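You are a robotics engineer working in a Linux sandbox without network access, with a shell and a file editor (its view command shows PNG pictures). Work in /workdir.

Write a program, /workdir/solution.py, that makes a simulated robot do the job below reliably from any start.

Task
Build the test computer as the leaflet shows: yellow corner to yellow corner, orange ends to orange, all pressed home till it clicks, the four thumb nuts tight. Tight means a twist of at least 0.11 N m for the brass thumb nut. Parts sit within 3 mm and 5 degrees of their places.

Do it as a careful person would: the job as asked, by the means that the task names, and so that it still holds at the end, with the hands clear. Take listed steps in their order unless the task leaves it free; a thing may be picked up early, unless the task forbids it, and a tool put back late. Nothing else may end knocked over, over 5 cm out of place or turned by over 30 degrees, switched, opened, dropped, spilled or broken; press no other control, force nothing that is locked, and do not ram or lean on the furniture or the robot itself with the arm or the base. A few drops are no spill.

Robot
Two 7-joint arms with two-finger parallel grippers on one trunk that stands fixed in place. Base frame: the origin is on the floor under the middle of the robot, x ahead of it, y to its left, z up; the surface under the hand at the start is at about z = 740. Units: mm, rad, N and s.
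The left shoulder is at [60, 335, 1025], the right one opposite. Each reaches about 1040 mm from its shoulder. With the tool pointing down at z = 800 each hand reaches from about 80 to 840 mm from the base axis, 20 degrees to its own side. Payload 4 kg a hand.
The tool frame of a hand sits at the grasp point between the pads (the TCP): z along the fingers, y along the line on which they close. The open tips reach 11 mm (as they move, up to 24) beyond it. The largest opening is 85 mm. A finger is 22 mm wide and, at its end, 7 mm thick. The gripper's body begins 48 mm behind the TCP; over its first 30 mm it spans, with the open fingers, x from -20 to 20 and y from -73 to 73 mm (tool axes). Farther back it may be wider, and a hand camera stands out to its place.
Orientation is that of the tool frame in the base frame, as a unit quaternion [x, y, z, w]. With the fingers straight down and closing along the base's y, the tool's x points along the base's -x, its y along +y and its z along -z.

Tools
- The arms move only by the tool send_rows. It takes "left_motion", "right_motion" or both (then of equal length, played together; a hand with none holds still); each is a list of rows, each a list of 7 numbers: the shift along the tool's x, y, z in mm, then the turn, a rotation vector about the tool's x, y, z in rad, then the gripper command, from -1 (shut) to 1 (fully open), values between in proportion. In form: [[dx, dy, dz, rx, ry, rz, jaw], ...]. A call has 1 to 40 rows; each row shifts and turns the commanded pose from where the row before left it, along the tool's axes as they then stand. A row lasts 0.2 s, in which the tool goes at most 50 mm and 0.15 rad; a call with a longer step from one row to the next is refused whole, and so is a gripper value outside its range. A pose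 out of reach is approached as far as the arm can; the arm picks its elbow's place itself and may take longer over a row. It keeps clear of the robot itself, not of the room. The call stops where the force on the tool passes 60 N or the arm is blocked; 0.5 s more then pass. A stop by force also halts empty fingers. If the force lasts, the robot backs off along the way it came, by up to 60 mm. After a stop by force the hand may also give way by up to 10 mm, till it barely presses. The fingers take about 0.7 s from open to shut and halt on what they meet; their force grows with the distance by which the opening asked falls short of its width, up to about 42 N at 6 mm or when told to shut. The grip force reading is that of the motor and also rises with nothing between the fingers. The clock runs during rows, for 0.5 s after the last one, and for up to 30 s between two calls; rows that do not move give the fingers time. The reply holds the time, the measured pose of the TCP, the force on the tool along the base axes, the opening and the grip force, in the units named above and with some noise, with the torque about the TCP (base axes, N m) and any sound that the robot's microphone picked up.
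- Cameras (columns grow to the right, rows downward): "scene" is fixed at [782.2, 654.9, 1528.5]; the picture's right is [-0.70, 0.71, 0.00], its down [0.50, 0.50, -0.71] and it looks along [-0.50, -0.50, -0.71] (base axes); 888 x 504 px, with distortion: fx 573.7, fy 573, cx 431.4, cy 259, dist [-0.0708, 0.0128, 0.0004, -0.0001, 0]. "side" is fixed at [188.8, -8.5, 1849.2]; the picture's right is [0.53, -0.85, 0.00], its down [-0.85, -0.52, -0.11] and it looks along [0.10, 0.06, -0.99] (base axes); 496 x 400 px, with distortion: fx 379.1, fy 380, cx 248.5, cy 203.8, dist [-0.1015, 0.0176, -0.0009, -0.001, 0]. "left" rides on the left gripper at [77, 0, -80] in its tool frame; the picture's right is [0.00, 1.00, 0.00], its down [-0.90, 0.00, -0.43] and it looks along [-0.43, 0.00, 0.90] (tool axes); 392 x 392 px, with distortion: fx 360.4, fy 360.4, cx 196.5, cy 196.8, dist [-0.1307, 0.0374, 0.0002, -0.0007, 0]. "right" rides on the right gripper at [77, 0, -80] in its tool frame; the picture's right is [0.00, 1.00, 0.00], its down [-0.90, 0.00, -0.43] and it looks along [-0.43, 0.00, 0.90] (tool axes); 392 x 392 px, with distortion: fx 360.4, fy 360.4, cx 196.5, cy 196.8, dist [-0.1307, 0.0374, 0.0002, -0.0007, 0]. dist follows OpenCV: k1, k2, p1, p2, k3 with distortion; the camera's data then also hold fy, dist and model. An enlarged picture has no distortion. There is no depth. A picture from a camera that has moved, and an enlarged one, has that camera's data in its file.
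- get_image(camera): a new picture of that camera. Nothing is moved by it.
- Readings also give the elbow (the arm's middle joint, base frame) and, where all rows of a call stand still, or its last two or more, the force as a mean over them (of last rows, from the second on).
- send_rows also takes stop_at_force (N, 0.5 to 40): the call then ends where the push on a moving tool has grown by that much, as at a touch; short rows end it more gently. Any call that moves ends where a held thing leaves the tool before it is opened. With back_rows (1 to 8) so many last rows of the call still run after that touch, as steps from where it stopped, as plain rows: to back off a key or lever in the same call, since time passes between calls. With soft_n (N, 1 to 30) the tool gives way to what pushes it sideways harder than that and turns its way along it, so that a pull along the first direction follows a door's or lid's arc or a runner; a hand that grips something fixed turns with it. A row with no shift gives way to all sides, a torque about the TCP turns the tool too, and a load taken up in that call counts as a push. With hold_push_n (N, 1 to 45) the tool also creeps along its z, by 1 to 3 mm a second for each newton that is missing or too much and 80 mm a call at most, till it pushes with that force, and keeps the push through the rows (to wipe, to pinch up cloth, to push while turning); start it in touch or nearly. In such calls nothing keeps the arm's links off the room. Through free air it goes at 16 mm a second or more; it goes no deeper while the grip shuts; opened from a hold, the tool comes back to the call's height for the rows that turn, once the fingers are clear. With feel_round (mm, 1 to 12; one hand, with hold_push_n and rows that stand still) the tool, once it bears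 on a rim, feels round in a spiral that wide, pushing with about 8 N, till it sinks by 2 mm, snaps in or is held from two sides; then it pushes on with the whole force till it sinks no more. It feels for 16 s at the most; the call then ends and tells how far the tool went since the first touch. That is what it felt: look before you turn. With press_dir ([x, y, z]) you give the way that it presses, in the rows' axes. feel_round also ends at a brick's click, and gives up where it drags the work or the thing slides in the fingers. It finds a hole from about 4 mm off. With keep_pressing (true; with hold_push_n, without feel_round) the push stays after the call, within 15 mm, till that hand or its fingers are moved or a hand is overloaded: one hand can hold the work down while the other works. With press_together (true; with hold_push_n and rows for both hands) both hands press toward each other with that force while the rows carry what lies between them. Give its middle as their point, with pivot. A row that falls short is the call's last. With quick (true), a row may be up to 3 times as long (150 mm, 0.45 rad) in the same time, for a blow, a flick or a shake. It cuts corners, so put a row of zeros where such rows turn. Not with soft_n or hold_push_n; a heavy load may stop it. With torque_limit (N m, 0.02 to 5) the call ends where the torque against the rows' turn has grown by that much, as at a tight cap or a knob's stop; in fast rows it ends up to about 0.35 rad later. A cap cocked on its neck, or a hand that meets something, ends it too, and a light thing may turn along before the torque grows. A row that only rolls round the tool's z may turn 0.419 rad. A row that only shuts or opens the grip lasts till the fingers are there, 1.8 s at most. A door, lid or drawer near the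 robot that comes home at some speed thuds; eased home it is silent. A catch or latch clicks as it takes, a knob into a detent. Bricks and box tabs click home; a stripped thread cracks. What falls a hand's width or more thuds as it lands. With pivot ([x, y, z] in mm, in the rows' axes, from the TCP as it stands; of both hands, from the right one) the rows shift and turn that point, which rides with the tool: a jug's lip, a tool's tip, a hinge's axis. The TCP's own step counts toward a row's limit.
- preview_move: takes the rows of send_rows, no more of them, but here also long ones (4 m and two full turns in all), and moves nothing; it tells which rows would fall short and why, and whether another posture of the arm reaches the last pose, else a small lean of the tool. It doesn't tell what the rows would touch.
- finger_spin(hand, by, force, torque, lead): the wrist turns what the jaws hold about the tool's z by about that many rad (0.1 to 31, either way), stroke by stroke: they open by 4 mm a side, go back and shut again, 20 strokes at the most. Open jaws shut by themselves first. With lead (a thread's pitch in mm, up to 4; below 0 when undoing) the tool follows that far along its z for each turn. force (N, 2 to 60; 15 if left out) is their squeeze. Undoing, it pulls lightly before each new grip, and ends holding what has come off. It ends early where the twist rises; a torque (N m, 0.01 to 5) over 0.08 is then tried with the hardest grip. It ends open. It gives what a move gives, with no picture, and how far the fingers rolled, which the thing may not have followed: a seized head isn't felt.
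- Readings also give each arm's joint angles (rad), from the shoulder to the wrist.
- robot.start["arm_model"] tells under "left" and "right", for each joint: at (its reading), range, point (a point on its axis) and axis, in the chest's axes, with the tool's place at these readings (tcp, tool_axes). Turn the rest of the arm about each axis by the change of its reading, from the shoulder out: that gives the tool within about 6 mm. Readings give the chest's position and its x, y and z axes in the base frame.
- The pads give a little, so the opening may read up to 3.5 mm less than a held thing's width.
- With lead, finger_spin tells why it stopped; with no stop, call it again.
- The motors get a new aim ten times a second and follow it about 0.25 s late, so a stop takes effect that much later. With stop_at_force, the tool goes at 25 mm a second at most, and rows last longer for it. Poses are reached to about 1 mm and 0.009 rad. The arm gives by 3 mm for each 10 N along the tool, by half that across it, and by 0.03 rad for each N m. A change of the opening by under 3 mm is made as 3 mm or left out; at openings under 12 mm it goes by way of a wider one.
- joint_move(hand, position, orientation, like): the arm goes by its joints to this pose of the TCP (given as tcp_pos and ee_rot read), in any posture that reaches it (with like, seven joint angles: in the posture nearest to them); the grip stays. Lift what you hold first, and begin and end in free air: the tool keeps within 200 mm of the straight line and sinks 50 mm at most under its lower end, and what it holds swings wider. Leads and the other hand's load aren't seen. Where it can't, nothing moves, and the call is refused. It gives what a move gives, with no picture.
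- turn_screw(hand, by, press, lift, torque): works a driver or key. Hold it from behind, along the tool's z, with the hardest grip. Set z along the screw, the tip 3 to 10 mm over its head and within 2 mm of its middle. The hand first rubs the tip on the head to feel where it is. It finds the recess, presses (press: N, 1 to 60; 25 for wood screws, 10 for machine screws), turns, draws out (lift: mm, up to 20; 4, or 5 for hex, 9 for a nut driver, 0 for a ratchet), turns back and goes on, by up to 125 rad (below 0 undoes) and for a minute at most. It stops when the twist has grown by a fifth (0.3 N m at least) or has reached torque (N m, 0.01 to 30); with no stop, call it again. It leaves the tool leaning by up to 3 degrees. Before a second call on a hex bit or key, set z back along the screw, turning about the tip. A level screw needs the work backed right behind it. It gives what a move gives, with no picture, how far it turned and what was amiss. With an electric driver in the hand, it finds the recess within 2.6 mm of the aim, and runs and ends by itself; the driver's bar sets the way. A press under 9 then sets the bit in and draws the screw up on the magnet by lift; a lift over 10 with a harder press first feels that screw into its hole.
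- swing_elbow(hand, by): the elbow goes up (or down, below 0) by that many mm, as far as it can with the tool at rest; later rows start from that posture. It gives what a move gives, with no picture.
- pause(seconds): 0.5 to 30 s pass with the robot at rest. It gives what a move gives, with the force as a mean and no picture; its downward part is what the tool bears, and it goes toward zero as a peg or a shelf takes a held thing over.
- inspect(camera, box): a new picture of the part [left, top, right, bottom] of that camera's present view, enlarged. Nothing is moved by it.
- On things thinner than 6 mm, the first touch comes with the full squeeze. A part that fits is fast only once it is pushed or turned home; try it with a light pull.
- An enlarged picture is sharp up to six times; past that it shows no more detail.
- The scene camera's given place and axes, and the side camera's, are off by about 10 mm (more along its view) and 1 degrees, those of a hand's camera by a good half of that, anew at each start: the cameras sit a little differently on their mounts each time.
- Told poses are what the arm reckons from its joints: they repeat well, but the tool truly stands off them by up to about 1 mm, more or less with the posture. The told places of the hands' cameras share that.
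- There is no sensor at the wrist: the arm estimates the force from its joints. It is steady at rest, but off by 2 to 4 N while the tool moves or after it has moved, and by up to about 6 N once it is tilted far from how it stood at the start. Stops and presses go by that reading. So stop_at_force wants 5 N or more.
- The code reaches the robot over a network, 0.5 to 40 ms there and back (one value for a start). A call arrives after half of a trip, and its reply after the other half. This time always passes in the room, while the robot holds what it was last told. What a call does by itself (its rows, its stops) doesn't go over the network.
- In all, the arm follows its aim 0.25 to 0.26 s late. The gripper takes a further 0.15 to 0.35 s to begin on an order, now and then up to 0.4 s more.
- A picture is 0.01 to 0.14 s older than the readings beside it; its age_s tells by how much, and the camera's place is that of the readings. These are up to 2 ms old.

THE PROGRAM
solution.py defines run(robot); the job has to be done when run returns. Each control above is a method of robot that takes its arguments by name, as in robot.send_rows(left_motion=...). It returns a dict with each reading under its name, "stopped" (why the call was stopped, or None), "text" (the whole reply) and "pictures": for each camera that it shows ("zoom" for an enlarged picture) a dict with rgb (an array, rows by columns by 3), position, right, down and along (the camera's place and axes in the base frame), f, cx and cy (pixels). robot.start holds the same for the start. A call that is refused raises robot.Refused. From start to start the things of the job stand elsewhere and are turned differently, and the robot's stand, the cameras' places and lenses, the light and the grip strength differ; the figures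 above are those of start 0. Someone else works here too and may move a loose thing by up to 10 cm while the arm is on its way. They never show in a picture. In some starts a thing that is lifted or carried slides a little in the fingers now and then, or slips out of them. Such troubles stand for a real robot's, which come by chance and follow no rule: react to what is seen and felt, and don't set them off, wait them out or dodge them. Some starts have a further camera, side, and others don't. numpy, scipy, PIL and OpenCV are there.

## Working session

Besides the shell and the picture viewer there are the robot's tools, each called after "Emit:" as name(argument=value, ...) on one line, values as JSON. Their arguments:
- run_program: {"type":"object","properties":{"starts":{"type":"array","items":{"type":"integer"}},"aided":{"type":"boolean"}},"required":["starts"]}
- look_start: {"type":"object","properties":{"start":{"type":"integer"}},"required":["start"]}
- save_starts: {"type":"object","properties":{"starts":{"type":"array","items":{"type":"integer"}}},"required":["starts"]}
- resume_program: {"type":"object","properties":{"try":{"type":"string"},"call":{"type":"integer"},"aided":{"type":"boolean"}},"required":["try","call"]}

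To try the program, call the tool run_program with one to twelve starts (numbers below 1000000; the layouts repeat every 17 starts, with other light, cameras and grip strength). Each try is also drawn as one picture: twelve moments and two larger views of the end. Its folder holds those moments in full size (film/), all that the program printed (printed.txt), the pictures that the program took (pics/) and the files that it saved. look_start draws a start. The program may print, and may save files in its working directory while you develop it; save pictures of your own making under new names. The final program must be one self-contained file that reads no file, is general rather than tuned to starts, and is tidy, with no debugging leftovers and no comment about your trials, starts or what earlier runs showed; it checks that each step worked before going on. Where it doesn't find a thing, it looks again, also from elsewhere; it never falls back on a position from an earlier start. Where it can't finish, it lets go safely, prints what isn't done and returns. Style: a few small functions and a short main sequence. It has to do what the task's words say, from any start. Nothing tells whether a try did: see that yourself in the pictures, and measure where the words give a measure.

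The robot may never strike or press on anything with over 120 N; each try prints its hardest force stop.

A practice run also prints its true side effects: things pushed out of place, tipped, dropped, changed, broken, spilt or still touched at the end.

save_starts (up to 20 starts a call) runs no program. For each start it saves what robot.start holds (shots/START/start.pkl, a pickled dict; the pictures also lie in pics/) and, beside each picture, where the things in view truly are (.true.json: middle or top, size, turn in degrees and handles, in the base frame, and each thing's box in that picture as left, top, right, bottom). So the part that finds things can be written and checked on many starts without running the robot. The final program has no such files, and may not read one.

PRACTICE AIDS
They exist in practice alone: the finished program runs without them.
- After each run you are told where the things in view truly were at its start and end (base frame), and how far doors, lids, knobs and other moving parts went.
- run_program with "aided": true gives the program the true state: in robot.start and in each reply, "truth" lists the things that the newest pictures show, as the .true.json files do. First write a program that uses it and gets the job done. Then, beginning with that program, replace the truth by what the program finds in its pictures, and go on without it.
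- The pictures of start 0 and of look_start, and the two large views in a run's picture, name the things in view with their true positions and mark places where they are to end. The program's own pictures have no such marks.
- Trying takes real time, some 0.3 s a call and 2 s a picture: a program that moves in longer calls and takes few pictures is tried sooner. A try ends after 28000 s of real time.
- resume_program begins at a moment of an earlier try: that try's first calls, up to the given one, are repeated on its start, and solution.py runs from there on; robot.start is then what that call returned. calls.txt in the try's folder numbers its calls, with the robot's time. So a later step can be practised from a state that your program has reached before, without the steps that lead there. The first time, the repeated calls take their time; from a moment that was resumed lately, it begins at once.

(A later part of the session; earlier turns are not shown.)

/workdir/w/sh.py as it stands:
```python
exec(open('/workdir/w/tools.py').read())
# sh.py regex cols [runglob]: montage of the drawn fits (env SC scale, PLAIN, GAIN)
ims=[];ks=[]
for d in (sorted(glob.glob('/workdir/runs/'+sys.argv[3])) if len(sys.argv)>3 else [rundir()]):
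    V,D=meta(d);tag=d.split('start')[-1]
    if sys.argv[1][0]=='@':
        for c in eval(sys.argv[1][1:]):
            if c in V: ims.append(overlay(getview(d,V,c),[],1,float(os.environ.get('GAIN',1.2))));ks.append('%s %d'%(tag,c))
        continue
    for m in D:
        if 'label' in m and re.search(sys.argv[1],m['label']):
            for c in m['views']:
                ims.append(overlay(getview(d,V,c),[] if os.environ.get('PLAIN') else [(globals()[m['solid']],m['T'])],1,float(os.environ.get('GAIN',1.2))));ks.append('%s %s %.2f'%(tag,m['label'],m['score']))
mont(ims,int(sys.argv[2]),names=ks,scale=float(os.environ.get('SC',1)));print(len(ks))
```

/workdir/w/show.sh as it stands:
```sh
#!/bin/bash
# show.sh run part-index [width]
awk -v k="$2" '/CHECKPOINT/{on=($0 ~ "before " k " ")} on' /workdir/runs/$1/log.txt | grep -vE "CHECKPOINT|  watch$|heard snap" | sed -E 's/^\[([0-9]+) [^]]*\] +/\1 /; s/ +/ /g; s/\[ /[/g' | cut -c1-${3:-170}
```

View /workdir/w/a.png

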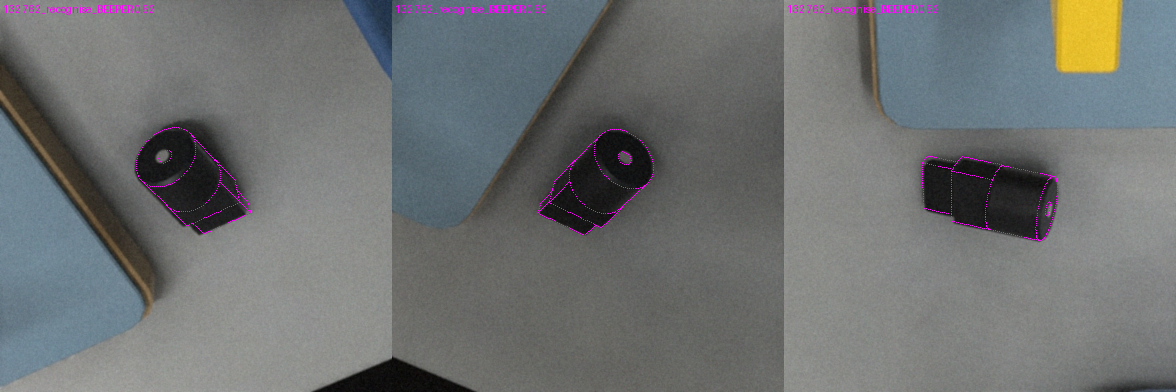

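```bash
cd /workdir; w/show.sh 029_start134 9 170 | grep -vE "narrow|survey" | sed -n 61,100p | cut -c1-150; python3 w/sh.py '(725|733|787|986)_(check_hold|side)_BEEPER' 4 '029_start134'
```

```text
996 side check 3 views 0.47 [0.2 0.2 -0.8] [-11.9 0.4 -14.3]
997 refit aim BOARD moved [0.1 0.1 -0.3] [-0.1 0. -0. ] score 0.6
1005 insert feel:[0.3 -0.4 6.1] 19:[0.6 -0.1 5.4] F19 5:[0.4 -0.2 3. ] F5
1007 spots False
1011 refit check_hold BEEPER moved [0.3 -0.1 0. ] [1. 0.1 -1. ] score 0.49
1020 side check 3 views 0.51 [0.5 0.1 -0. ] [-0.3 1.3 -1.2]
1024 refit check_hold BEEPER moved [-0.1 0. 0. ] [-0.5 -0.6 -0.1] score 0.49
1025 refit aim BOARD moved [-0.1 0.2 -0.3] [-0.1 0. -0. ] score 0.62
1032 insert feel:[0.6 0.4 4.9] 19:[0.7 0.3 4.6] F18 5:[0.6 0.2 5.1] F5
1040 insert feel:[-0.3 -0.4 5.5] 19:[-0.1 -0.2 5.1] F18 5:[-0.3 -0.4 5.3] F4
1046 insert feel:[-0.1 0. 6.1] 19:[0.1 0.3 5.9] F19 5:[0.1 -0.1 6.1] F4
1054 insert feel:[0.6 0.3 6.3] 19:[1.1 0. 5.9] F19 5:[0.9 0. 6.1] F6
1062 insert feel:[0.4 0.6 6. ] 19:[-0.2 -1.3 5. ] F18 23:[-2.3 -4.2 2.3] F17 5:[-2.3 -4.4 2.2] F6
1064 spots False
1068 refit check_hold BEEPER moved [-0.4 -0.1 -0. ] [-4.5 -0.1 -1.9] score 0.25
1077 side check 3 views 0.49 [0. 0. -2.7] [-2.1 19.4 -3. ]
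1079 TROUBLE travel no free way for the left arm
1079 put_away beeper module
1080 feel put_away 7 True short by [-2. 0.8 209. ] F [0.7 0.7 2.6]
1080 release beeper module [83.1 72.1 6.3] tilt 19 F [0.7 0.7 2.6] w 11.6
1097 recognise beeper module None 0 [81. 69.] 3 views 0.58 L 1 [69.8 79.8 5.3] tilt 90 mid [469.7 35. 784.1]
1097 TROUBLE plan no way was found to get hold of the beeper module
1111 recognise beeper module None 0 [71. 69.] 3 views 0.54 L 1 [69.8 79.7 5.4] tilt 90 mid [469.7 34.9 784.1]
1111 TROUBLE plan no way was found to get hold of the beeper module
1125 recognise beeper module None 0 [71. 69.] 3 views 0.52 L 1 [69.9 80.1 5.8] tilt 91 mid [469.7 35.3 784.4]
1125 TROUBLE plan no way was found to get hold of the beeper module
1139 recognise beeper module None 0 [71. 70.] 3 views 0.55 L 1 [58.2 79.1 7.6] tilt 148 mid [456.5 39.7 776.4]
1139 TROUBLE plan no way was found to get hold of the beeper module
1146 changes 672 1146 [(349, 73.0, 66.0)]
1156 recognise beeper module None 349 [73. 66.] 3 views 0.5 L 1 [69.9 79.9 5.4] tilt 88 mid [469.8 35.1 784.5]
1156 TROUBLE plan no way was found to get hold of the beeper module
1171 recognise beeper module None 0 [71. 69.] 3 views 0.53 L 1 [70. 79.9 5.5] tilt 89 mid [469.9 35.1 784.5]
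1171 TROUBLE plan no way was found to get hold of the beeper module
1185 recognise beeper module None 0 [71. 69.] 3 views 0.52 L 1 [70. 79.9 5.6] tilt 89 mid [469.9 35.2 784.6]
1185 TROUBLE plan no way was found to get hold of the beeper module
1200 recognise beeper module None 0 [71. 69.] 3 views 0.5 L 1 [70. 79.8 5.7] tilt 88 mid [470. 35.1 784.8]
1200 TROUBLE plan no way was found to get hold of the beeper module
1200 TROUBLE build_in the beeper module could not be mounted
1201 END MB 241
8
```

View /workdir/w/a.png

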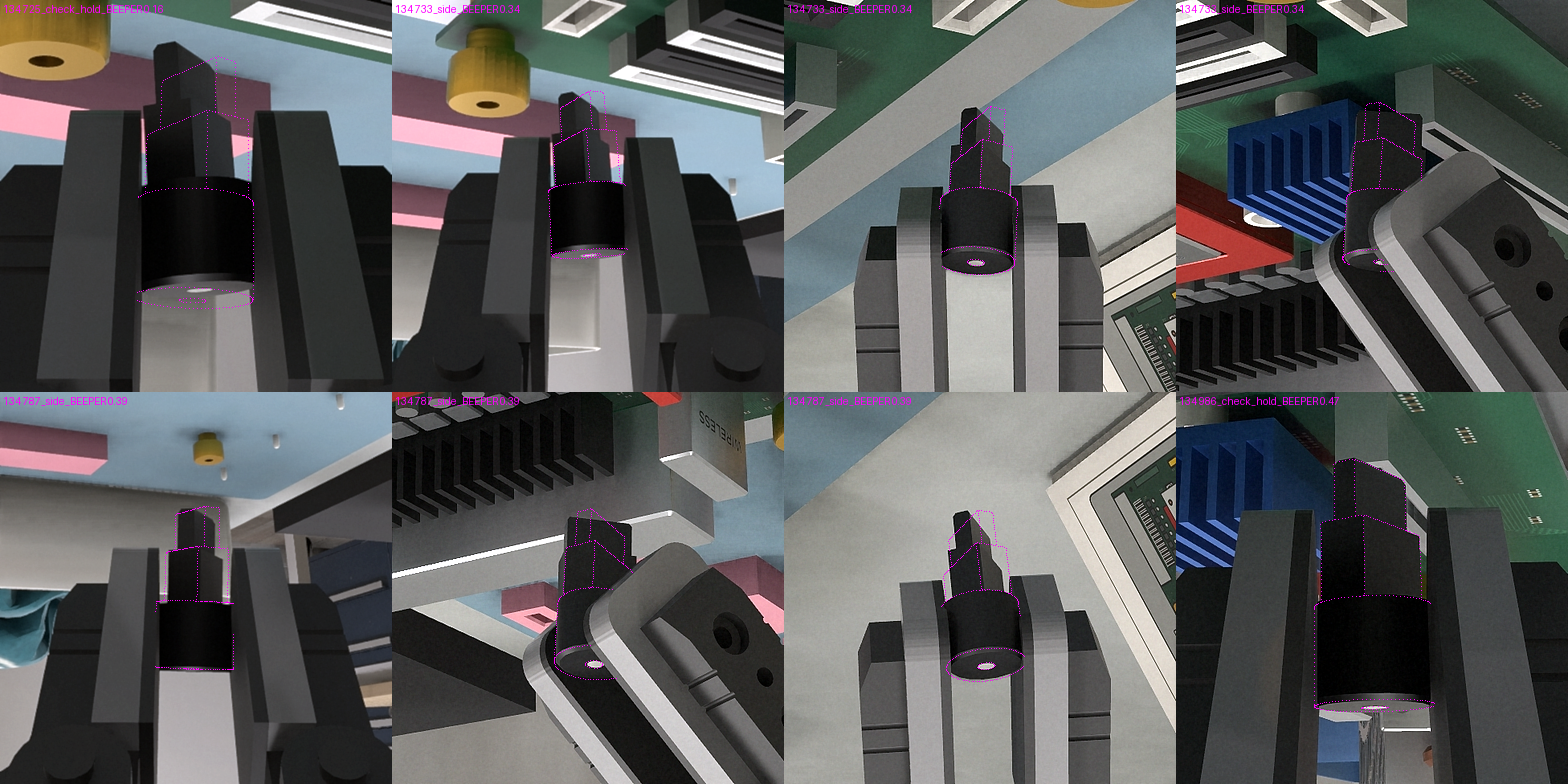

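```bash
cd /workdir; w/show.sh 029_start133 7 200 | grep -vE "survey" | head -24; grep -E "^\[(107[0-9]|1080) " runs/029_start134/raw.txt | sed -E 's/ (left|right) joints allow.*//; s/ M \[[^]]*\]//' | cut -c1-200; grep -B3 -A3 "no free way" runs/029_start134/log.txt | cut -c1-160 | head -30;  grep -B6 -A4 "no free way" runs/029_start122/log.txt | cut -c1-200 | head -30
```

```text
525 plan wireless module [-122.6 -205.2 -23.2] tilt 2 ready slant 10 right cost 4.2 w 8 open 22/22 slant at goal 10
528 refit grasp WIRELESS moved [-0.2 -1. -0. ] [-0.1 -1.7 0.8] score 0.35
532 feel <genexpr> 9 False short by [-0. -0.3 -0.2] F [2.7 0.1 -0.3]
533 feel <genexpr> 9 False short by [-0.2 0.1 -0.2] F [2.7 0. -0.2]
537 TROUBLE grasp the fingers missed the wireless module
549 recognise wireless module None 0 [-123. -205.] 3 views 0.1 L 0.3 [-138.1 -194.4 -29.2] tilt 44 mid [266.1 -185.5 760.7]
553 changes 521 553 []
566 recognise wireless module gold 118 [-159. -170.] 3 views 0.66 L 1 [-159.8 -170. -23.3] tilt 91 mid [252. -144.8 754.4]
566 plan wireless module [-159.8 -170. -23.3] tilt 91 ready slant 1 left cost 8.7 w 33 open 47/45 slant at goal 44 right cost 7.9 w 30 open 44/44 slant at goal 0
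573 refit grasp WIRELESS moved [-0.1 0.4 -0. ] [0.2 -0.2 0.2] score 0.65
577 feel <genexpr> 9 False short by [0.3 0.1 -0.9] F [0.1 -0.7 2.3]
578 feel <genexpr> 9 False short by [0. 0.1 0.4] F [0. -0.5 1.6]
579 grasped wireless module width 33.1 of 33.4
583 STOPPED send_rows stopped in row 10 (left hand): the held thing left the tool; the commanded pose is now the measured one
583 TROUBLE send the wireless module has left the fingers
584 heard thud
590 changes 521 590 [(43, -115.0, -152.0)]
685 changes 521 685 [(13, 39.0, 27.0), (47, 55.0, 24.0), (188, 44.0, 8.0), (39, 59.0, 8.0), (44, -115.0, -151.0)]
697 recognise wireless module None 188 [44. 8.] 3 views 0.11 L 0.3 [40.8 15.3 -11.3] tilt 26 mid [445.1 30.6 781.5]
793 changes 521 793 [(337, 48.0, 12.0), (41, -115.0, -151.0)]
804 recognise wireless module None 337 [48. 12.] 3 views 0.06 L 0.3 [52.7 29.5 10.4] tilt 88 mid [450.2 30.2 788.9]
896 TROUBLE find the wireless module was not found
897 END MB 243
[1070 1776.2] send_rows r 16  [446.4, -275.0, 1021.3] F [1.1, -1.5, -1.5] w 85.3 0.2 q [-0.061, 0.248, 0.166, 1.751, -0.482, 1.274, 0.75]
[1071 1780.0] send_rows r 16  [480.6, -112.7, 976.2] F [2.9, -1.0, -0.9] w 85.3 0.1 q [0.211, 0.454, 0.295, 1.85, -1.012, 1.182, -0.937]
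[1072 1780.7] send_rows r 1  [480.6, -112.8, 976.4] F [2.6, -1.0, -0.8] w 85.3 0.0 q [0.211, 0.454, 0.295, 1.85, -1.012, 1.182, -0.935]
[1074 1785.8] send_rows r 22  [384.5, -106.9, 944.3] F [-0.6, 1.5, -1.0] w 85.3 0.1 q [0.358, 0.255, -0.096, 1.955, -0.246, 0.845, 0.77]
[1075 1790.5] send_rows r 21  [378.3, -25.6, 1011.4] F [1.5, -0.9, -1.3] w 85.3 0.2 q [0.398, 0.091, -0.517, 2.037, 0.417, 0.585, 2.466]
[1076 1791.2] send_rows r 1  [378.4, -25.8, 1011.2] F [1.5, -0.8, -1.4] w 85.3 0.1 q [0.398, 0.091, -0.517, 2.037, 0.415, 0.585, 2.464]
[1078 1792.6] swing_elbow r 0 {'hand': 'right', 'by': 300} [378.4, -25.8, 1011.2] F [1.4, -0.9, -1.4] w 85.3 0.0 q [0.398, 0.091, -0.517, 2.037, 0.415, 0.585, 2.464] right hand out of reach, approache
[1079 1796.1] send_rows r 15  [367.3, -458.6, 1093.9] F [2.4, 1.9, 0.5] w 85.3 0.0 q [-0.311, 0.047, 0.103, 1.656, -0.012, 1.436, 2.477]
[1080 1801.8] send_rows l 40 {'stop_at_force': 7} [488.3, 49.4, 812.5] F [0.7, 0.7, 2.6] w 11.6 27.7 q [0.031, 0.963, -0.309, 1.447, -0.473, 1.075, -0.904]
[1068 1772 c113]   refit check_hold BEEPER moved [-0.4 -0.1 -0. ] [-4.5 -0.1 -1.9] score 0.25
[1077 1791 c113]   side check 3 views 0.49 [ 0.   0.  -2.7] [-2.1 19.4 -3. ]
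[1079 1796 c113]   narrow route left False aim place
[1079 1796 c113]   TROUBLE travel no free way for the left arm
[1079 1796 c113]   put_away beeper module
[1080 1802 c114]     feel put_away 7 True short by [ -2.    0.8 209. ] F [0.7 0.7 2.6]
[1080 1802 c114]   release beeper module [83.1 72.1  6.3] tilt 19 F [0.7 0.7 2.6] w 11.6
[629 1173 c88]     feel <genexpr> 9 False short by [-0.4  0.1  0. ] F [-0.1 -0.3  1.8]
[630 1174 c88]   grasped wireless module width 33.1 of 33.4
[638 1188 c88]   refit check_hold WIRELESS moved [-1.1  0.1  0. ] [ 0.  -0.1  0.8] score 0.51
[643 1194 c88]   TROUBLE travel the other arm is in the way
[647 1206 c89]   side check 3 views 0.54 [ 0.4  0.1 -1.4] [-0.7  0.6  1. ]
[648 1208 c90]   narrow route left False approach grasp
[648 1208 c90]   TROUBLE travel no free way for the left arm
[648 1208 c90]   put_away wireless module
[653 1225 c90]     feel set_down 7 True short by [ 0.6 -0.2  2.6] F [-0.3 -0.1  1.5]
[653 1225 c90]   release wireless module [-169.1 -333.5  -26.5] tilt 90 F [-0.3 -0.1  1.5] w 33.1
[659 1235 c91]   watch
--
[677 1266 c101]     feel <genexpr> 9 False short by [0.2 0.3 0.5] F [ 1.5 -0.4  0.9]
[678 1267 c101]     feel <genexpr> 9 False short by [0.4 0.3 0.6] F [ 1.5 -0.4  0.9]
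[679 1269 c101]   grasped wireless module width 33.1 of 33.4
[686 1281 c101]   refit check_hold WIRELESS moved [-0.6  0.  -0. ] [ 0.1  2.  -0.4] score 0.58
[691 1290 c101]   TROUBLE travel the other arm is in the way
[691 1290 c103]   narrow route left False take_post visit
[691 1290 c103]   TROUBLE travel no free way for the left arm
[691 1290 c103]   TROUBLE travel the other arm is in the way
[691 1290 c103]   survey check_hold got 1 of 2
[691 1290 c103]   side check 2 views 0.54 [-0.7  0.  -1.3] [ 0.1 -1.8 -0.3]
[694 1298 c104]   refit grasp WIRELESS moved [-0.2 -0.1 -0. ] [-0.1  0.9 -1.1] score 0.66
```

```bash
cd /workdir; grep -E "^\[(579|58[0-4]) " runs/029_start133/raw.txt | sed -E 's/ (left|right) joints allow.*\]//; s/ M \[[^]]*\]//' | cut -c1-200; grep -h "confirm wireless" runs/029_start133/log.txt; for r in runs/02[89]*; do grep -A0 "has left the fingers\|is fast" $r/log.txt | while read l; do n=$(echo "$l" | sed -E 's/^\[([0-9]+) .*/\1/'); echo "$r $(echo $l | sed -E 's/.*TROUBLE send the //; s/ has left.*//') | $(grep -E "^\[$((n-2)) " $r/raw.txt | cut -d' ' -f2-10 | cut -c1-75) | $(grep -E "^\[$((n-1)) " $r/raw.txt | cut -d' ' -f2-10| cut -c1-75) | $(grep -E "^\[$n " $r/raw.txt | sed -E 's/ F .*stopped in/ /' | cut -d' ' -f2-12| cut -c1-80)"; done; done | sed 's/send_rows//g; s/runs.0//; s/stop_at_force/saf/g' | cut -c1-230; python3 w/sh.py 'confirm_WIRELESS|528_grasp' 3 '029_start133'
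```

```text
[579 1075.2] send_rows l 1  [251.6, -144.2, 776.0] F [0.5, -1.0, 1.5] w 33.1 28.5 q [1.189, 0.799, 0.01, 1.606, -0.016, 0.742, -0.07]
[580 1077.0] send_rows l 6  [251.6, -144.7, 782.5] F [0.8, 0.1, 1.4] w 33.1 27.9 q [1.19, 0.789, 0.01, 1.6, -0.016, 0.757, -0.07]
[581 1078.1] send_rows l 3 {'stop_at_force': 25} [251.2, -144.1, 790.3] F [0.5, -0.9, 1.4] w 33.1 27.6 q [1.189, 0.773, 0.01, 1.599, -0.014, 0.773, -0.072]
[582 1079.2] send_rows l 3  [252.7, -144.1, 822.4] F [-0.7, -1.4, -1.5] w 33.1 27.9 q [1.185, 0.723, 0.009, 1.574, -0.01, 0.85, -0.072]
[583 1081.6] send_rows l 17  [271.2, -98.2, 856.2] F [0.4, -3.7, 1.0] w 0.0 20.2 q [1.007, 0.628, 0.115, 1.682, -0.435, 0.923, -0.529] stopped in row 10 (left hand): the held thing left the tool; the 
[584 1085.8] send_rows l 18  [367.3, 458.4, 1096.2] F [1.5, -1.7, 1.0] w 0.0 20.1 q [0.243, 0.04, 0.677, 1.665, -0.024, 1.443, -0.49] heard: thud
[88 102 c14] confirm wireless module [ 5.6  1.9  0.  -0.  -1.9  0. ] 0.4
28_start103 thumb nut | 598.2]  l 5 {'saf': 25} [342.1, 268.3, 793.3] | 599.3]  l 3  [342.0, 267.6, 829.4] F | 601.2]  l 13  [430.0, 181.2, 829.4]  row 8
28_start103 -- |  |  | 
28_start103 cooler fan | 1754.2]  r 3  [452.9, -273.1, 938.1] F | 1755.7]  r 11  [457.1, -154.9, 965.0] F | 1757.0]  r 4  [457.0, -155.0, 965.0] F [0.7, 0.8,
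28_start111 mainboard | 320.8]  r 5 {'saf': 25} [588.0, -58.3, 825.4] | 322.0]  r 3  [588.1, -56.5, 860.6] F | 323.2]  r 8  [580.0, -177.5, 855.1]  row 4
28_start111 -- |  |  | 
28_start111 wireless module | 1269.0]  r 4 {'saf': 25} [567.9, -269.6, 811.0] | 1270.2]  r 3  [568.9, -273.5, 856.9] F | 1272.3]  r 14  [530.1, -128.4, 851.1]  row 8
28_start118 mainboard | 300.3]  r 5 {'saf': 25} [438.2, 91.9, 825.3] | 301.4]  r 3  [438.3, 92.4, 862.2] F | 303.2]  r 8  [398.3, -142.9, 853.8]  row 7
29_start122 thumb nut | 453.7]  l 2  [451.6, 39.8, 819.0] F | 454.6]  l 2  [451.3, 38.7, 820.2] F | 456.9]  l 18 {'saf': 7} [452.1, 43.4, 814.7]  row
29_start126 processor | 982.6]  r 2  [374.8, 12.5, 818.1] F | 983.6]  r 2  [374.7, 12.4, 817.8] F | 984.6]  r 16 {'saf': 7} [374.7, 13.1, 814.2]  row
29_start126 -- |  |  | 
29_start126 [606 1094 c77] TROUBLE take the socket frame is fast | 1092.3]  r 1  [358.0, -272.2, 795.7] F | 1093.2]  r 2  [358.2, -272.4, 807.9] F | 1094.5]  r 4  [357.7, -272.5, 845.8] F [-0.2, -0.6,
29_start133 wireless module | 1078.1]  l 3 {'saf': 25} [251.2, -144.1, 790.3] | 1079.2]  l 3  [252.7, -144.1, 822.4] F | 1081.6]  l 17  [271.2, -98.2, 856.2]  row 10
3bash: --: arithmetic syntax error: operand expected (error token is "-")
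bash: --: arithmetic syntax error: operand expected (error token is "-")
bash: --: arithmetic syntax error: operand expected (error token is "-")
bash: --: arithmetic syntax error: operand expected (error token is "-")
bash: --: arithmetic syntax error: operand expected (error token is "-")
bash: --: arithmetic syntax error: operand expected (error token is "-")
```

View /workdir/w/a.png

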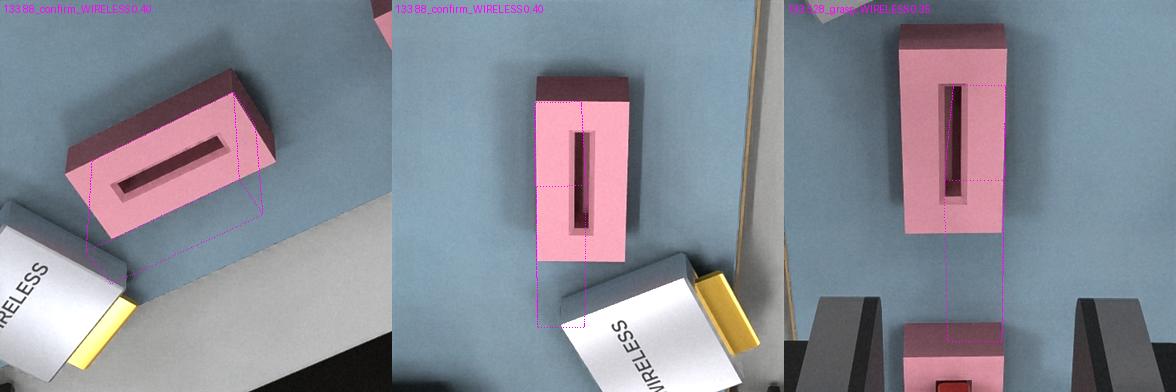

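```bash
cd /workdir; f(){ w/show.sh $1 $2 $3 | grep -vE "narrow|survey|genexpr. 9 False|refit aim|watch"; }; f 029_start124 7 150 | head -48 | cut -c1-140; echo; f 029_start128 7 150 | grep -v "^[0-9]* insert feel:.*19:[^:]*F.. 5:" | head -40
```

```text
670 plan wireless module [-157.3 -284.1 -24.4] tilt 88 ready slant 20 right cost 10.0 w 33 open 47/45 slant at goal 29 left cost 14.0 w 8 op
673 refit grasp WIRELESS moved [-0.5 -0.4 0. ] [0. -0.2 0.7] score 0.56
679 grasped wireless module width 33.3 of 33.4
685 refit check_hold WIRELESS moved [-0.7 0. -0. ] [-0.3 0.5 -0.4] score 0.49
692 side check 3 views 0.61 [-0.2 -0. -0.7] [0.5 0.6 0.2]
695 refit grasp WIRELESS moved [-0.3 -0.2 -0. ] [-0.2 0.4 -1.2] score 0.59
701 grasped wireless module width 9.2 of 8.3
701 release wireless module [13.9 26.7 98.8] tilt 76 F [2.2 0.6 -2.4] w 33.3
709 refit check_hold WIRELESS moved [-0.1 -0. 0. ] [-0.4 -1.5 0.1] score 0.43
719 insert feel:[0.1 -0. 6.1] 19:[0.3 1.8 2.2] F14 23:[0.6 2.6 -0.2] F21 5:[0.5 2.4 0.2] F6
721 spots False
725 refit check_hold WIRELESS moved [-1.5 0.1 -0. ] [1. 0.8 0.2] score 0.46
732 side check 3 views 0.57 [1.9 -0. -2.3] [0.2 13. 0.4]
736 refit check_hold WIRELESS moved [-0.1 0.1 -0. ] [-0.9 0.5 -0.1] score 0.57
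746 insert feel:[-0.1 0.2 5.6] 19:[0. 0.9 3.2] F14 23:[0. 2.4 -1. ] F20 5:[-0.1 2.2 -0.6] F6
748 spots False
752 refit check_hold WIRELESS moved [-0.3 0.1 -0. ] [-0.5 0.1 0.6] score 0.36
759 side check 3 views 0.57 [1.4 -0. -2.9] [0.4 11.5 0.4]
763 refit check_hold WIRELESS moved [-0.2 0.1 -0. ] [-0.9 0.7 -0.1] score 0.66
773 insert feel:[0. 0. 5.9] 19:[0.5 0.1 4.5] F19 23:[0.3 2. -0.6] F16 5:[0.3 1.8 -0.6] F5
775 spots False
776 TROUBLE place the wireless module does not go into its place
776 put_away wireless module
777 feel put_away 7 True short by [0.4 0.8 276.3] F [1.7 -1.7 2.7]
777 release wireless module [38.9 -62.3 -0.2] tilt 0 F [1.7 -1.7 2.7] w 9.2
793 recognise wireless module None 0 [39. -62.] 3 views 0.57 L 1 [39.3 -64.6 3.6] tilt 14 mid [437. -93.2 798.4]
793 plan wireless module [39.3 -64.6 3.6] tilt 14 ready slant 14 right cost 3.0 w 8 open 22/22 slant at goal 0
796 refit grasp WIRELESS moved [0.3 0.3 0. ] [0.4 -0. -1.8] score 0.42
802 grasped wireless module width 9.2 of 8.3
808 refit check_hold WIRELESS moved [-0.1 0. 0. ] [0.5 1.5 0.2] score 0.44
816 insert feel:[0.1 -0.4 5.7] 19:[0. 0.4 0.2] F11* 5:[0. 0.4 0.2] F4
816 spots True
816 release wireless module [39.5 -61.8 0.1] tilt 0 F [2.5 1.7 3.9] w 8.8
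819 placed, clicks 1

562 plan wireless module [-151.4 -248.9 -17.7] tilt 112 DETOUR slant 31 right cost 15.5 w 33 open 42/47 slant at goal 50
565 refit grasp WIRELESS moved [-1.9 -2.1 -0. ] [0.4 1.1 -0.7] score 0.43
571 grasped wireless module width 33.2 of 33.4
578 feel set_down 7 False short by [0.3 -0.3 3.4] F [-0.5 -0.3 6.1]
578 release wireless module [100.4 276.4 -10.3] tilt 90 F [-0.5 -0.3 6.1] w 33.2
598 recognise wireless module None 0 [100. 265.] 3 views 0.51 L 1 [101.3 255.3 -31.3] tilt 6 mid [648.6 24.9 763.6]
598 plan wireless module [101.3 255.3 -31.3] tilt 6 ready slant 6 right cost 2.8 w 8 open 22/22 slant at goal 0
602 refit grasp WIRELESS moved [-0.1 -1.1 -0. ] [-0.7 -0.6 -0.3] score 0.5
608 grasped wireless module width 8.8 of 8.3
614 refit check_hold WIRELESS moved [-0.4 0.1 -0. ] [0.4 -0.1 -0.6] score 0.39
624 insert feel:[-1.4 -0.1 3.6] 19:[-1.2 0.6 3.2] F18 23:[-1.1 1.6 0.7] F20 5:[-1. 1.5 0.7] F5
626 spots False
630 refit check_hold WIRELESS moved [-1.9 0.2 0. ] [-0.4 1.9 0.3] score 0.65
634 side check 2 views 0.61 [-1.7 0.2 -1. ] [-0.7 1.8 -0.2]
638 refit check_hold WIRELESS moved [0.4 0.1 0. ] [0. 0.9 0.1] score 0.6
648 insert feel:[-0.5 0.4 2.1] 19:[-0.4 0.6 2. ] F18 23:[-0.4 1. 0.9] F22 5:[-0.4 0.9 0.9] F5
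648 spots True
648 release wireless module [40.4 -61.4 1.1] tilt 0 F [-0.5 -1.7 4.7] w 8.8
651 placed, clicks 0
657 feel press 30 False short by [5.6 0.3 17.9] F [0.4 -2.4 26.2]
661 feel press 40 False short by [6.9 -0.3 22.7] F [0.5 -1.2 37.5]
662 TROUBLE press the wireless module did not click
674 recognise wireless module None 0 [41. -62.] 3 views 0.86 L 1 [23.8 -41.9 13.4] tilt 90 mid [572. -290.8 791.9]
674 plan wireless module [23.8 -41.9 13.4] tilt 90 ready slant 7 right cost 9.5 w 33 open 42/45 slant at goal 41 left cost 14.5 w 8 open 22/22 slant a
678 refit grasp WIRELESS moved [0.6 0.2 -0. ] [-0.7 -0.7 0.2] score 0.68
684 grasped wireless module width 33.2 of 33.4
690 refit check_hold WIRELESS moved [0.1 -0.1 0. ] [-0.2 -0.4 0.3] score 0.52
694 TROUBLE travel the other arm is in the way
694 TROUBLE travel the other arm is in the way
694 side check 2 views 0.65 [-1. 0. 1.] [-0.9 -2.1 -0.2]
697 refit grasp WIRELESS moved [0.3 -0.2 -0. ] [-0.4 -0.7 0.5] score 0.61
703 grasped wireless module width 9.2 of 8.3
703 release wireless module [45. 226.5 104.5] tilt 99 F [-0.3 -0.5 1.3] w 33.2
711 refit check_hold WIRELESS moved [-0. -0.3 -0. ] [0.1 0.1 0. ] score 0.72
721 insert feel:[0.6 -0.4 6.6] 19:[1. -0.7 5.6] F14 23:[1.2 -0.7 5.3] F21 5:[1.2 -1. 5.6] F8
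739 insert feel:[0.2 0.6 5.6] 19:[1. 1.4 4.1] F14 23:[1.1 2.7 0.3] F20 5:[0.9 2. 1. ] F8
741 spots False
745 refit check_hold WIRELESS moved [-1.3 0.1 0. ] [0.2 -0.1 0.4] score 0.6
753 side check 3 views 0.65 [1.9 0.2 -2.2] [-0.5 13. 0.4]
758 refit check_hold WIRELESS moved [0.1 -0.1 -0. ] [0.1 -1. -0.1] score 0.68
```

```bash
cd /workdir; cat w/tools.py; cat w/t18.py; sed -n 130,236p w/src/c_vision.py
```

```text
import glob,pickle,sys,os,re,time
import numpy as np
for _f in sorted(glob.glob('/workdir/w/src/[a-y]_*.py')): exec(compile(open(_f).read(),_f,'exec'))
from PIL import Image,ImageDraw
from scipy.optimize import least_squares
np.set_printoptions(precision=2,suppress=True,linewidth=200)
def load(run):
    S=pickle.load(open(glob.glob(f'/workdir/runs/{run}')[0]+'/shots.pkl','rb'))
    if 'start' in S:
        w={c:cast(S['start'][c]['rgb']) for c in ('left','right')}
        for p in S.values():
            if 'side' in p and 'tool' in p: p['white']=w[p['side']]
    return S
def mkview(p,mount=None,screens=()):
    v=View(p,p['tool']@(p['mount'] if mount is None else mount),p.get('white',np.ones(3)),screens); v.tool=p['tool']; return v
def mont(ims,cols,out='/workdir/w/a.png',names=None,scale=1):
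    w=max(i.shape[1] for i in ims);h=max(i.shape[0] for i in ims)
    W=Image.new('RGB',(w*cols,h*((len(ims)+cols-1)//cols)))
    for k,i in enumerate(ims):
        im=Image.fromarray(np.ascontiguousarray(i))
        if names: ImageDraw.Draw(im).text((3,3),names[k],fill=(255,0,255))
        W.paste(im,((k%cols)*w,(k//cols)*h))
    if scale!=1: W=W.resize((int(W.width*scale),int(W.height*scale)),Image.LANCZOS)
    W.save(out)
def overlay(v,things,k=1,gain=1):
    im=cv2.resize(np.clip(v.rgb.astype(float)*gain,0,255).astype(np.uint8),None,fx=k,fy=k,interpolation=cv2.INTER_CUBIC)
    for j,(s,T) in enumerate(things):
        for u in v.trace(s,T,v.visible_edges(s,T))[1]:
            x,y=np.round((u+.5)*k-.5).astype(int); im[y:y+1+(k>1),x:x+1+(k>1)]=[(255,0,255),(0,255,0),(0,255,255)][j%3]
    return im
def ortho(views,T,ar,br,res,tick=10,gain=1):
    "plane z=0 of frame T; image columns = frame x (ar), rows = frame y (br)"
    a=np.arange(*ar,res);b=np.arange(*br,res);A,B=np.meshgrid(a,b);P=carry(T,np.stack([A,B,A*0],-1))
    im=np.zeros(A.shape+(3,),np.uint8);best=np.full(A.shape,-1e9)
    for v in views:
        u=v.project(P);q=np.where(v.inside(u,1),-np.abs(u-v.size/2).max(-1),-2e9);m=q>best
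        im[m]=sample(np.clip(v.rgb*float(gain),0,255).astype(np.uint8),u)[m];best=np.maximum(best,q)
    im=Image.fromarray(im);d=ImageDraw.Draw(im)
    xs=np.arange(np.ceil(ar[0]/tick)*tick,ar[1],tick);ys=np.arange(np.ceil(br[0]/tick)*tick,br[1],tick)
    for x in xs:
        d.text(((x-ar[0])/res-6,1),'%g'%x,fill=(255,255,0))
        for y in ys: d.rectangle([(x-ar[0])/res,(y-br[0])/res]*2,fill=(255,0,255)); d.point([((x-ar[0])/res+i,(y-br[0])/res+j) for i,j in((1,0),(-1,0),(0,1),(0,-1))],fill=(255,0,255))
    for y in ys: d.text((1,(y-br[0])/res-5),'%g'%y,fill=(255,255,0))
    return np.array(im)
def refine(solid,groups,fixed=(),reaches=(1.5,1,.7,.5,.4,.3,.25,.2,.2),sig=1.0,freeT=True,sigT=(3,.02),flat=True):
    """groups: list of [T, views]; refine piece params (lo/hi faces) and per-group poses. returns solid, sd"""
    P=solid.drawn.copy();n=len(P);npc=len(solid.pieces);P0=P.copy()
    # params per piece: centre(3), half(3)
    for reach in reaches:
        s=Solid(P[:npc],P[npc:],solid.spacing)
        N=6*n+6*len(groups);H=np.zeros((N,N));g=np.zeros(N)
        for gi,(T,views) in enumerate(groups):
            for v in views:
                rows=v.visible_edges(s,T)
                if len(rows)<3: continue
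                pts,px,nr=v.trace(s,T,rows);pc=s.drawn[rows[:,0].astype(int)]
                rows=rows.copy();rows[:,1:4]=(carry(inv(T),pts)-pc[:,:3])/np.maximum(pc[:,3:6],1e-6)
                ray=carry(inv(v.pose),pts);sc=v.f/ray[:,2].mean();win=max(reach*sc,1.5)
                miss,d=v.nearest_edges(px,nr,win)
                pull=np.c_[nr,-(nr*ray[:,:2]).sum(1)/ray[:,2]]*v.f/ray[:,2:]@v.pose[:3,:3].T@T[:3,:3]
                J=np.zeros((len(pts),N));k=rows[:,0].astype(int);ar=np.arange(len(pts))
                for a in range(3):
                    J[ar,6*k+a]=pull[:,a]
                    J[ar,6*k+3+np.where((P[k,6]>0)&(a==1),0,a)]+=pull[:,a]*rows[:,1+a]
                J[:,6*n+6*gi:6*n+6*gi+6]=np.c_[pull,np.cross(carry(inv(T),pts),pull)]
                w=d**2/(1+(2*miss/win)**2)**2/win**2
                H+=J.T@(J*w[:,None]);g+=J.T@(w*miss)
        pr=np.full((n,6),sig**-2.)
        for k in fixed:
            if isinstance(k,tuple): pr[k[0],list(k[1:])]=1e8
            else: pr[k]=1e8
        pr[:,3:][P0[:,3:6]==0]=1e8;pr[P0[:,6]>0,4]=1e8
        pt=np.tile(np.repeat(np.array(sigT)**-2.,3),len(groups))*(1 if freeT else 1e9)
        H+=np.diag(np.r_[pr.ravel(),pt]);dP=(P-P0)[:,:6];dP[P0[:,6]>0,4]=0;g[:6*n]-=(pr*dP).ravel()
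        x=np.linalg.solve(H,g)
        P[:,:6]+=x[:6*n].reshape(n,6);P[:,3:6]=np.where(P0[:,3:6]==0,0,np.abs(P[:,3:6]));r=P[:,6]>0;P[r,4]=P[r,3]
        for gi,G in enumerate(groups): G[0]=G[0]@twist(x[6*n+6*gi:][:6])
    sd=np.sqrt(np.diag(np.linalg.inv(H)))[:6*n].reshape(n,6)
    return Solid(P[:npc],P[npc:],solid.spacing),sd
def show(s,sd=None,names=None):
    for k,p in enumerate(s.drawn):
        print('%2d %-8s %s c(%.2f, %.2f) size(%.2f, %.2f) z(%.2f, %.2f)'%(k,names[k] if names else '','rod' if p[6] else 'box',p[0],p[1],2*p[3],2*p[4],p[2]-p[5],p[2]+p[5]),'' if sd is None else 'sd %.2f'%sd[k,:5].max())
def stations(S,prefix,mount=None):
    ks=[k for k in S if re.match(prefix,k)];st=sorted({k.rsplit('_',1)[0] for k in ks})
    return {s:[mkview(S[k],mount) for k in ks if k.rsplit('_',1)[0]==s] for s in st}
DEG=np.array([1,1,1,57.2958,57.2958,57.2958])
def survey(run,side='right'):
    S=load(run);M=pickle.load(open('/workdir/w/mm.pkl','rb'))[run,side,85]
    return S,M
def sv(run,name,side='right'):
    S,M=survey(run,side);return {k:mkview(p,M) for k,p in S.items() if k.split('_')[0]==name}
import json
def rundir(pat=None):
    return sorted(glob.glob('/workdir/runs/'+(pat or '*')))[-1]
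def meta(d):
    out=[];f=open(d+'/meta.pkl','rb')
    while True:
        try: out.append(pickle.load(f))
        except Exception: break
    return {m['view']:m for m in out if 'view' in m},[m for m in out if 'view' not in m]
def getview(d,V,call):
    m=V[call];calls=[int(l.split()[0]) for l in open(d+'/calls.txt') if l.split()[-1]=='inspect']
    fs=sorted(glob.glob(d+'/pics/*_zoom.json'),key=lambda f:int(os.path.basename(f).split('_')[0]))
    f=fs[calls.index(call)-len(calls)]
    p=json.load(open(f));p['rgb']=np.array(Image.open(f[:-4]+'png').convert('RGB'))
    v=View(p,m['pose'],m['white'],[(Solid(s),T) for s,T in m['screens']]);v.tool=m['tool'];v.call=call;return v
exec(open('/workdir/w/pl.py').read())
for s in eval(sys.argv[1]):
    b=setup(s)
    print('==',s)
    for k,p in enumerate(b.parts):
        if len(sys.argv)>2 and k not in eval(sys.argv[2]):
            p.pose=b.goals(p)[0]; p.seated=True; continue
        t0=time.time(); out=''
        try:
            for _ in range(3):
                moves,ready=Planner(b,p).plan()
                out+='[tilt %.0f sl%.0f %s]'%(np.degrees(np.arccos(np.clip(p.pose[2,2],-1,1))),slant(p.pose@moves[0].place),' > '.join(map(sm,moves)))
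                p.pose=moves[-1].goal
                if ready: break
        except Trouble as e: out+=' TROUBLE %s'%e
        print('  %2d %-9s %.0fs'%(k,p.name[:9],time.time()-t0),out,flush=True)
        p.pose=b.goals(p)[0]; p.seated=True
        step = np.linalg.solve(H, g)
        T, offsets = centre @ twist(step) @ shift(*-solid.middle), offsets + step[6:].reshape(-1, 2)
    return T, met[0] / max(met[1], 30)


def colouring(solid, T, views, cue=None):
    """A factor of about 1 or less for how well the solid's colours show in the views; the cue must be in sight."""
    points, names = solid.patches
    counts = {name: np.array([3.0 * (name != cue), 3]) for name in solid.painted}
    for view in views:
        shown = view.shows(carry(T, points)) & ~solid.hides(points, carry(inv(T), view.pose[:3, 3]))
        x, y = view.project(carry(T, points[shown])).round().astype(int).T
        for name, count in counts.items():
            met = view.mask(name)[y, x][names[shown] == name]
            count += met.sum(), len(met)
    shares = {name: met / seen for name, (met, seen) in counts.items()}
    return (0.35 + 0.8 * np.mean(list(shares.values()))) * min(0.3 + 2 * shares.get(cue, 1), 1)


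def evidence(view, colours, size):
    """Maps, at size pixels a cell, of what speaks for an edge in each of eight directions and for each colour."""
    kernel, maps = np.ones((int(size) // 2 * 2 + 1,) * 2, np.uint8), []
    for a in np.arange(8) * np.pi / 8:
        across, along = (np.linalg.norm(view.slopes[0] * np.cos(b) + view.slopes[1] * np.sin(b), axis=2) for b in (a, a + np.pi / 2))
        strength = np.maximum(across - 1.5 * along, 0).astype(np.float32)
        spread = cv2.GaussianBlur(cv2.dilate(strength / (strength + 2 * FAINT), kernel), (0, 0), size / 2.5)
        maps.append(spread - 0.6 * cv2.blur(spread, (int(5 * size),) * 2) - 0.1)
    for mask in map(view.mask, colours):
        reward = min(-np.log(mask.mean() + 1e-3) / 3, 1)
        maps.append(PAINT * (cv2.blur(mask.astype(np.float32), kernel.shape) * (reward + 0.5) - 0.5))
    return np.array([cv2.resize(100 * m, None, fx=1 / size, fy=1 / size, interpolation=cv2.INTER_AREA) for m in maps], np.int8)


PAINT = 0.7


def match_table(view, solid, poses, size, span):
    """For each pose, the evidence for it when it is shifted by up to span cells in the picture."""
    pad, few = 2 * span + 1, len(poses) > 99
    maps = np.pad(evidence(view, solid.painted, size), ((0, 0), (pad, pad), (pad, pad)))
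    windows = np.lib.stride_tricks.sliding_window_view(maps, (pad, pad), axis=(1, 2))
    rows = solid.edges[np.random.default_rng(0).permutation(len(solid.edges))[:240 if few else 2000]]
    patches = solid.patches[0][::4 if few else 1]
    paints = 8 + np.arange(len(solid.patches[0]))[::4 if few else 1] // 150
    table = []
    for batch in np.array_split(poses, len(poses) // 200 + 1):
        R, t = batch[:, :3, :3], batch[:, None, :3, 3]
        eyes = (view.pose[:3, 3] - t) @ R
        points = np.concatenate([solid.edge_points(rows, eyes[:, 0]), np.tile(patches, (len(batch), 1, 1))], axis=1)
        shown = ~solid.hides(points, eyes)
        points = points @ R.transpose(0, 2, 1) + t
        shown[shown] = view.shows(points[shown])
        pixels = view.project(points)
        along = view.project(points[:, :len(rows)] + 0.1 * rows[:, 4:7] @ R.transpose(0, 2, 1)) - pixels[:, :len(rows)]
        kinds = np.c_[np.round(np.arctan2(along[..., 0], -along[..., 1]) * 8 / np.pi).astype(int) % 8, np.tile(paints, (len(batch), 1))]
        x, y = np.moveaxis(((pixels + 0.5) / size).astype(int) + span + 1, -1, 0)
        table += [windows[kinds[i, k], y[i, k], x[i, k]].sum(0, np.float32) for i, k in enumerate(shown)]
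    return np.array(table)


def search(solid, poses, views, reach, cell, best=1, axes=SAME):
    """The poses, shifted by up to reach (mm along each of the axes), that match the views best."""
    poses = np.array(poses)
    moves = np.array(list(itertools.product(*[cell * np.arange(-(r // cell), r // cell + 1) for r in reach]))) @ axes[:3, :3].T
    middle, scores = np.mean([carry(T, solid.middle) for T in poses], axis=0), 0
    for view in views:
        size = cell * view.f / carry(inv(view.pose), middle)[2]
        cells = np.round((view.project(middle + moves) - view.project(middle)) / size).astype(int)
        span = np.abs(cells).max()
        scores += match_table(view, solid, poses, size, span)[:, cells[:, 1] + span, cells[:, 0] + span]
    return [shift(*moves[scores[i].argmax()]) @ poses[i] for i in np.argsort(-scores.max(1))[:best]]


@functools.cache
def attitudes(rolls):
    """Turns that point z everywhere, each rolled about z through so many degrees."""
    tilts = np.degrees(np.arccos(np.linspace(1, -1, 170)))
    return np.array([turn("z", 137.5 * k) @ turn("y", tilt) @ turn("z", roll) for k, tilt in enumerate(tilts) for roll in range(0, rolls, 15)])


WOBBLES = np.array([twist((0, 0, 0, *v)) for v in itertools.product(np.radians(np.arange(-24, 25, 8)), repeat=3)])


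def recognise(part, views, clue, likelihood):
    """The pose, however it is turned, in which the part lies with the clue's colour on the clue's ray; with its score."""
    def unlike(T, others, degrees):
        return all(apart(T, other @ turn("z", angle))[1] > degrees for other in others for angle in part.turns)

    solid, fits, tried, turns = part.solid, [], [], attitudes(360 // len(part.turns))
    cell, anchor = solid.radius / 9, solid.paint(clue.colour).mean(0)
    heights = -((solid.corners - anchor) @ turns[:, 2, :3].T).min(0)
    poses = np.array([shift(*clue.spot + clue.rise * height) @ R for R, height in zip(turns, heights)]) @ shift(*-anchor)
    for reach, step, distinct in [(6 + 4 * cell, cell, 22)] + [(3 * cell, cell / 2, 7)] * 6:
        guesses = []
        for T in search(solid, poses, views, (reach, reach, min(reach, 12 + step)), step, 60):
            if len(guesses) < 8 and unlike(T, guesses, distinct):
                guesses.append(T)
        for T in guesses:
            T, score = fit(solid, T, views, 1.5 * step, slack=0.6)
            fits.append((T, score * colouring(solid, T, views, clue.colour) * likelihood(part, T)))
        fits.sort(key=lambda found: -found[1])
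        fresh = [T for T, _ in fits if unlike(T, tried, 14)]
        if not fresh or tried and not 0.2 < fits[0][1] < 0.6:
            break
        tried.append(fresh[0])
        poses = fresh[0] @ shift(*solid.middle) @ WOBBLES @ shift(*-solid.middle)
    return fits[0]
```

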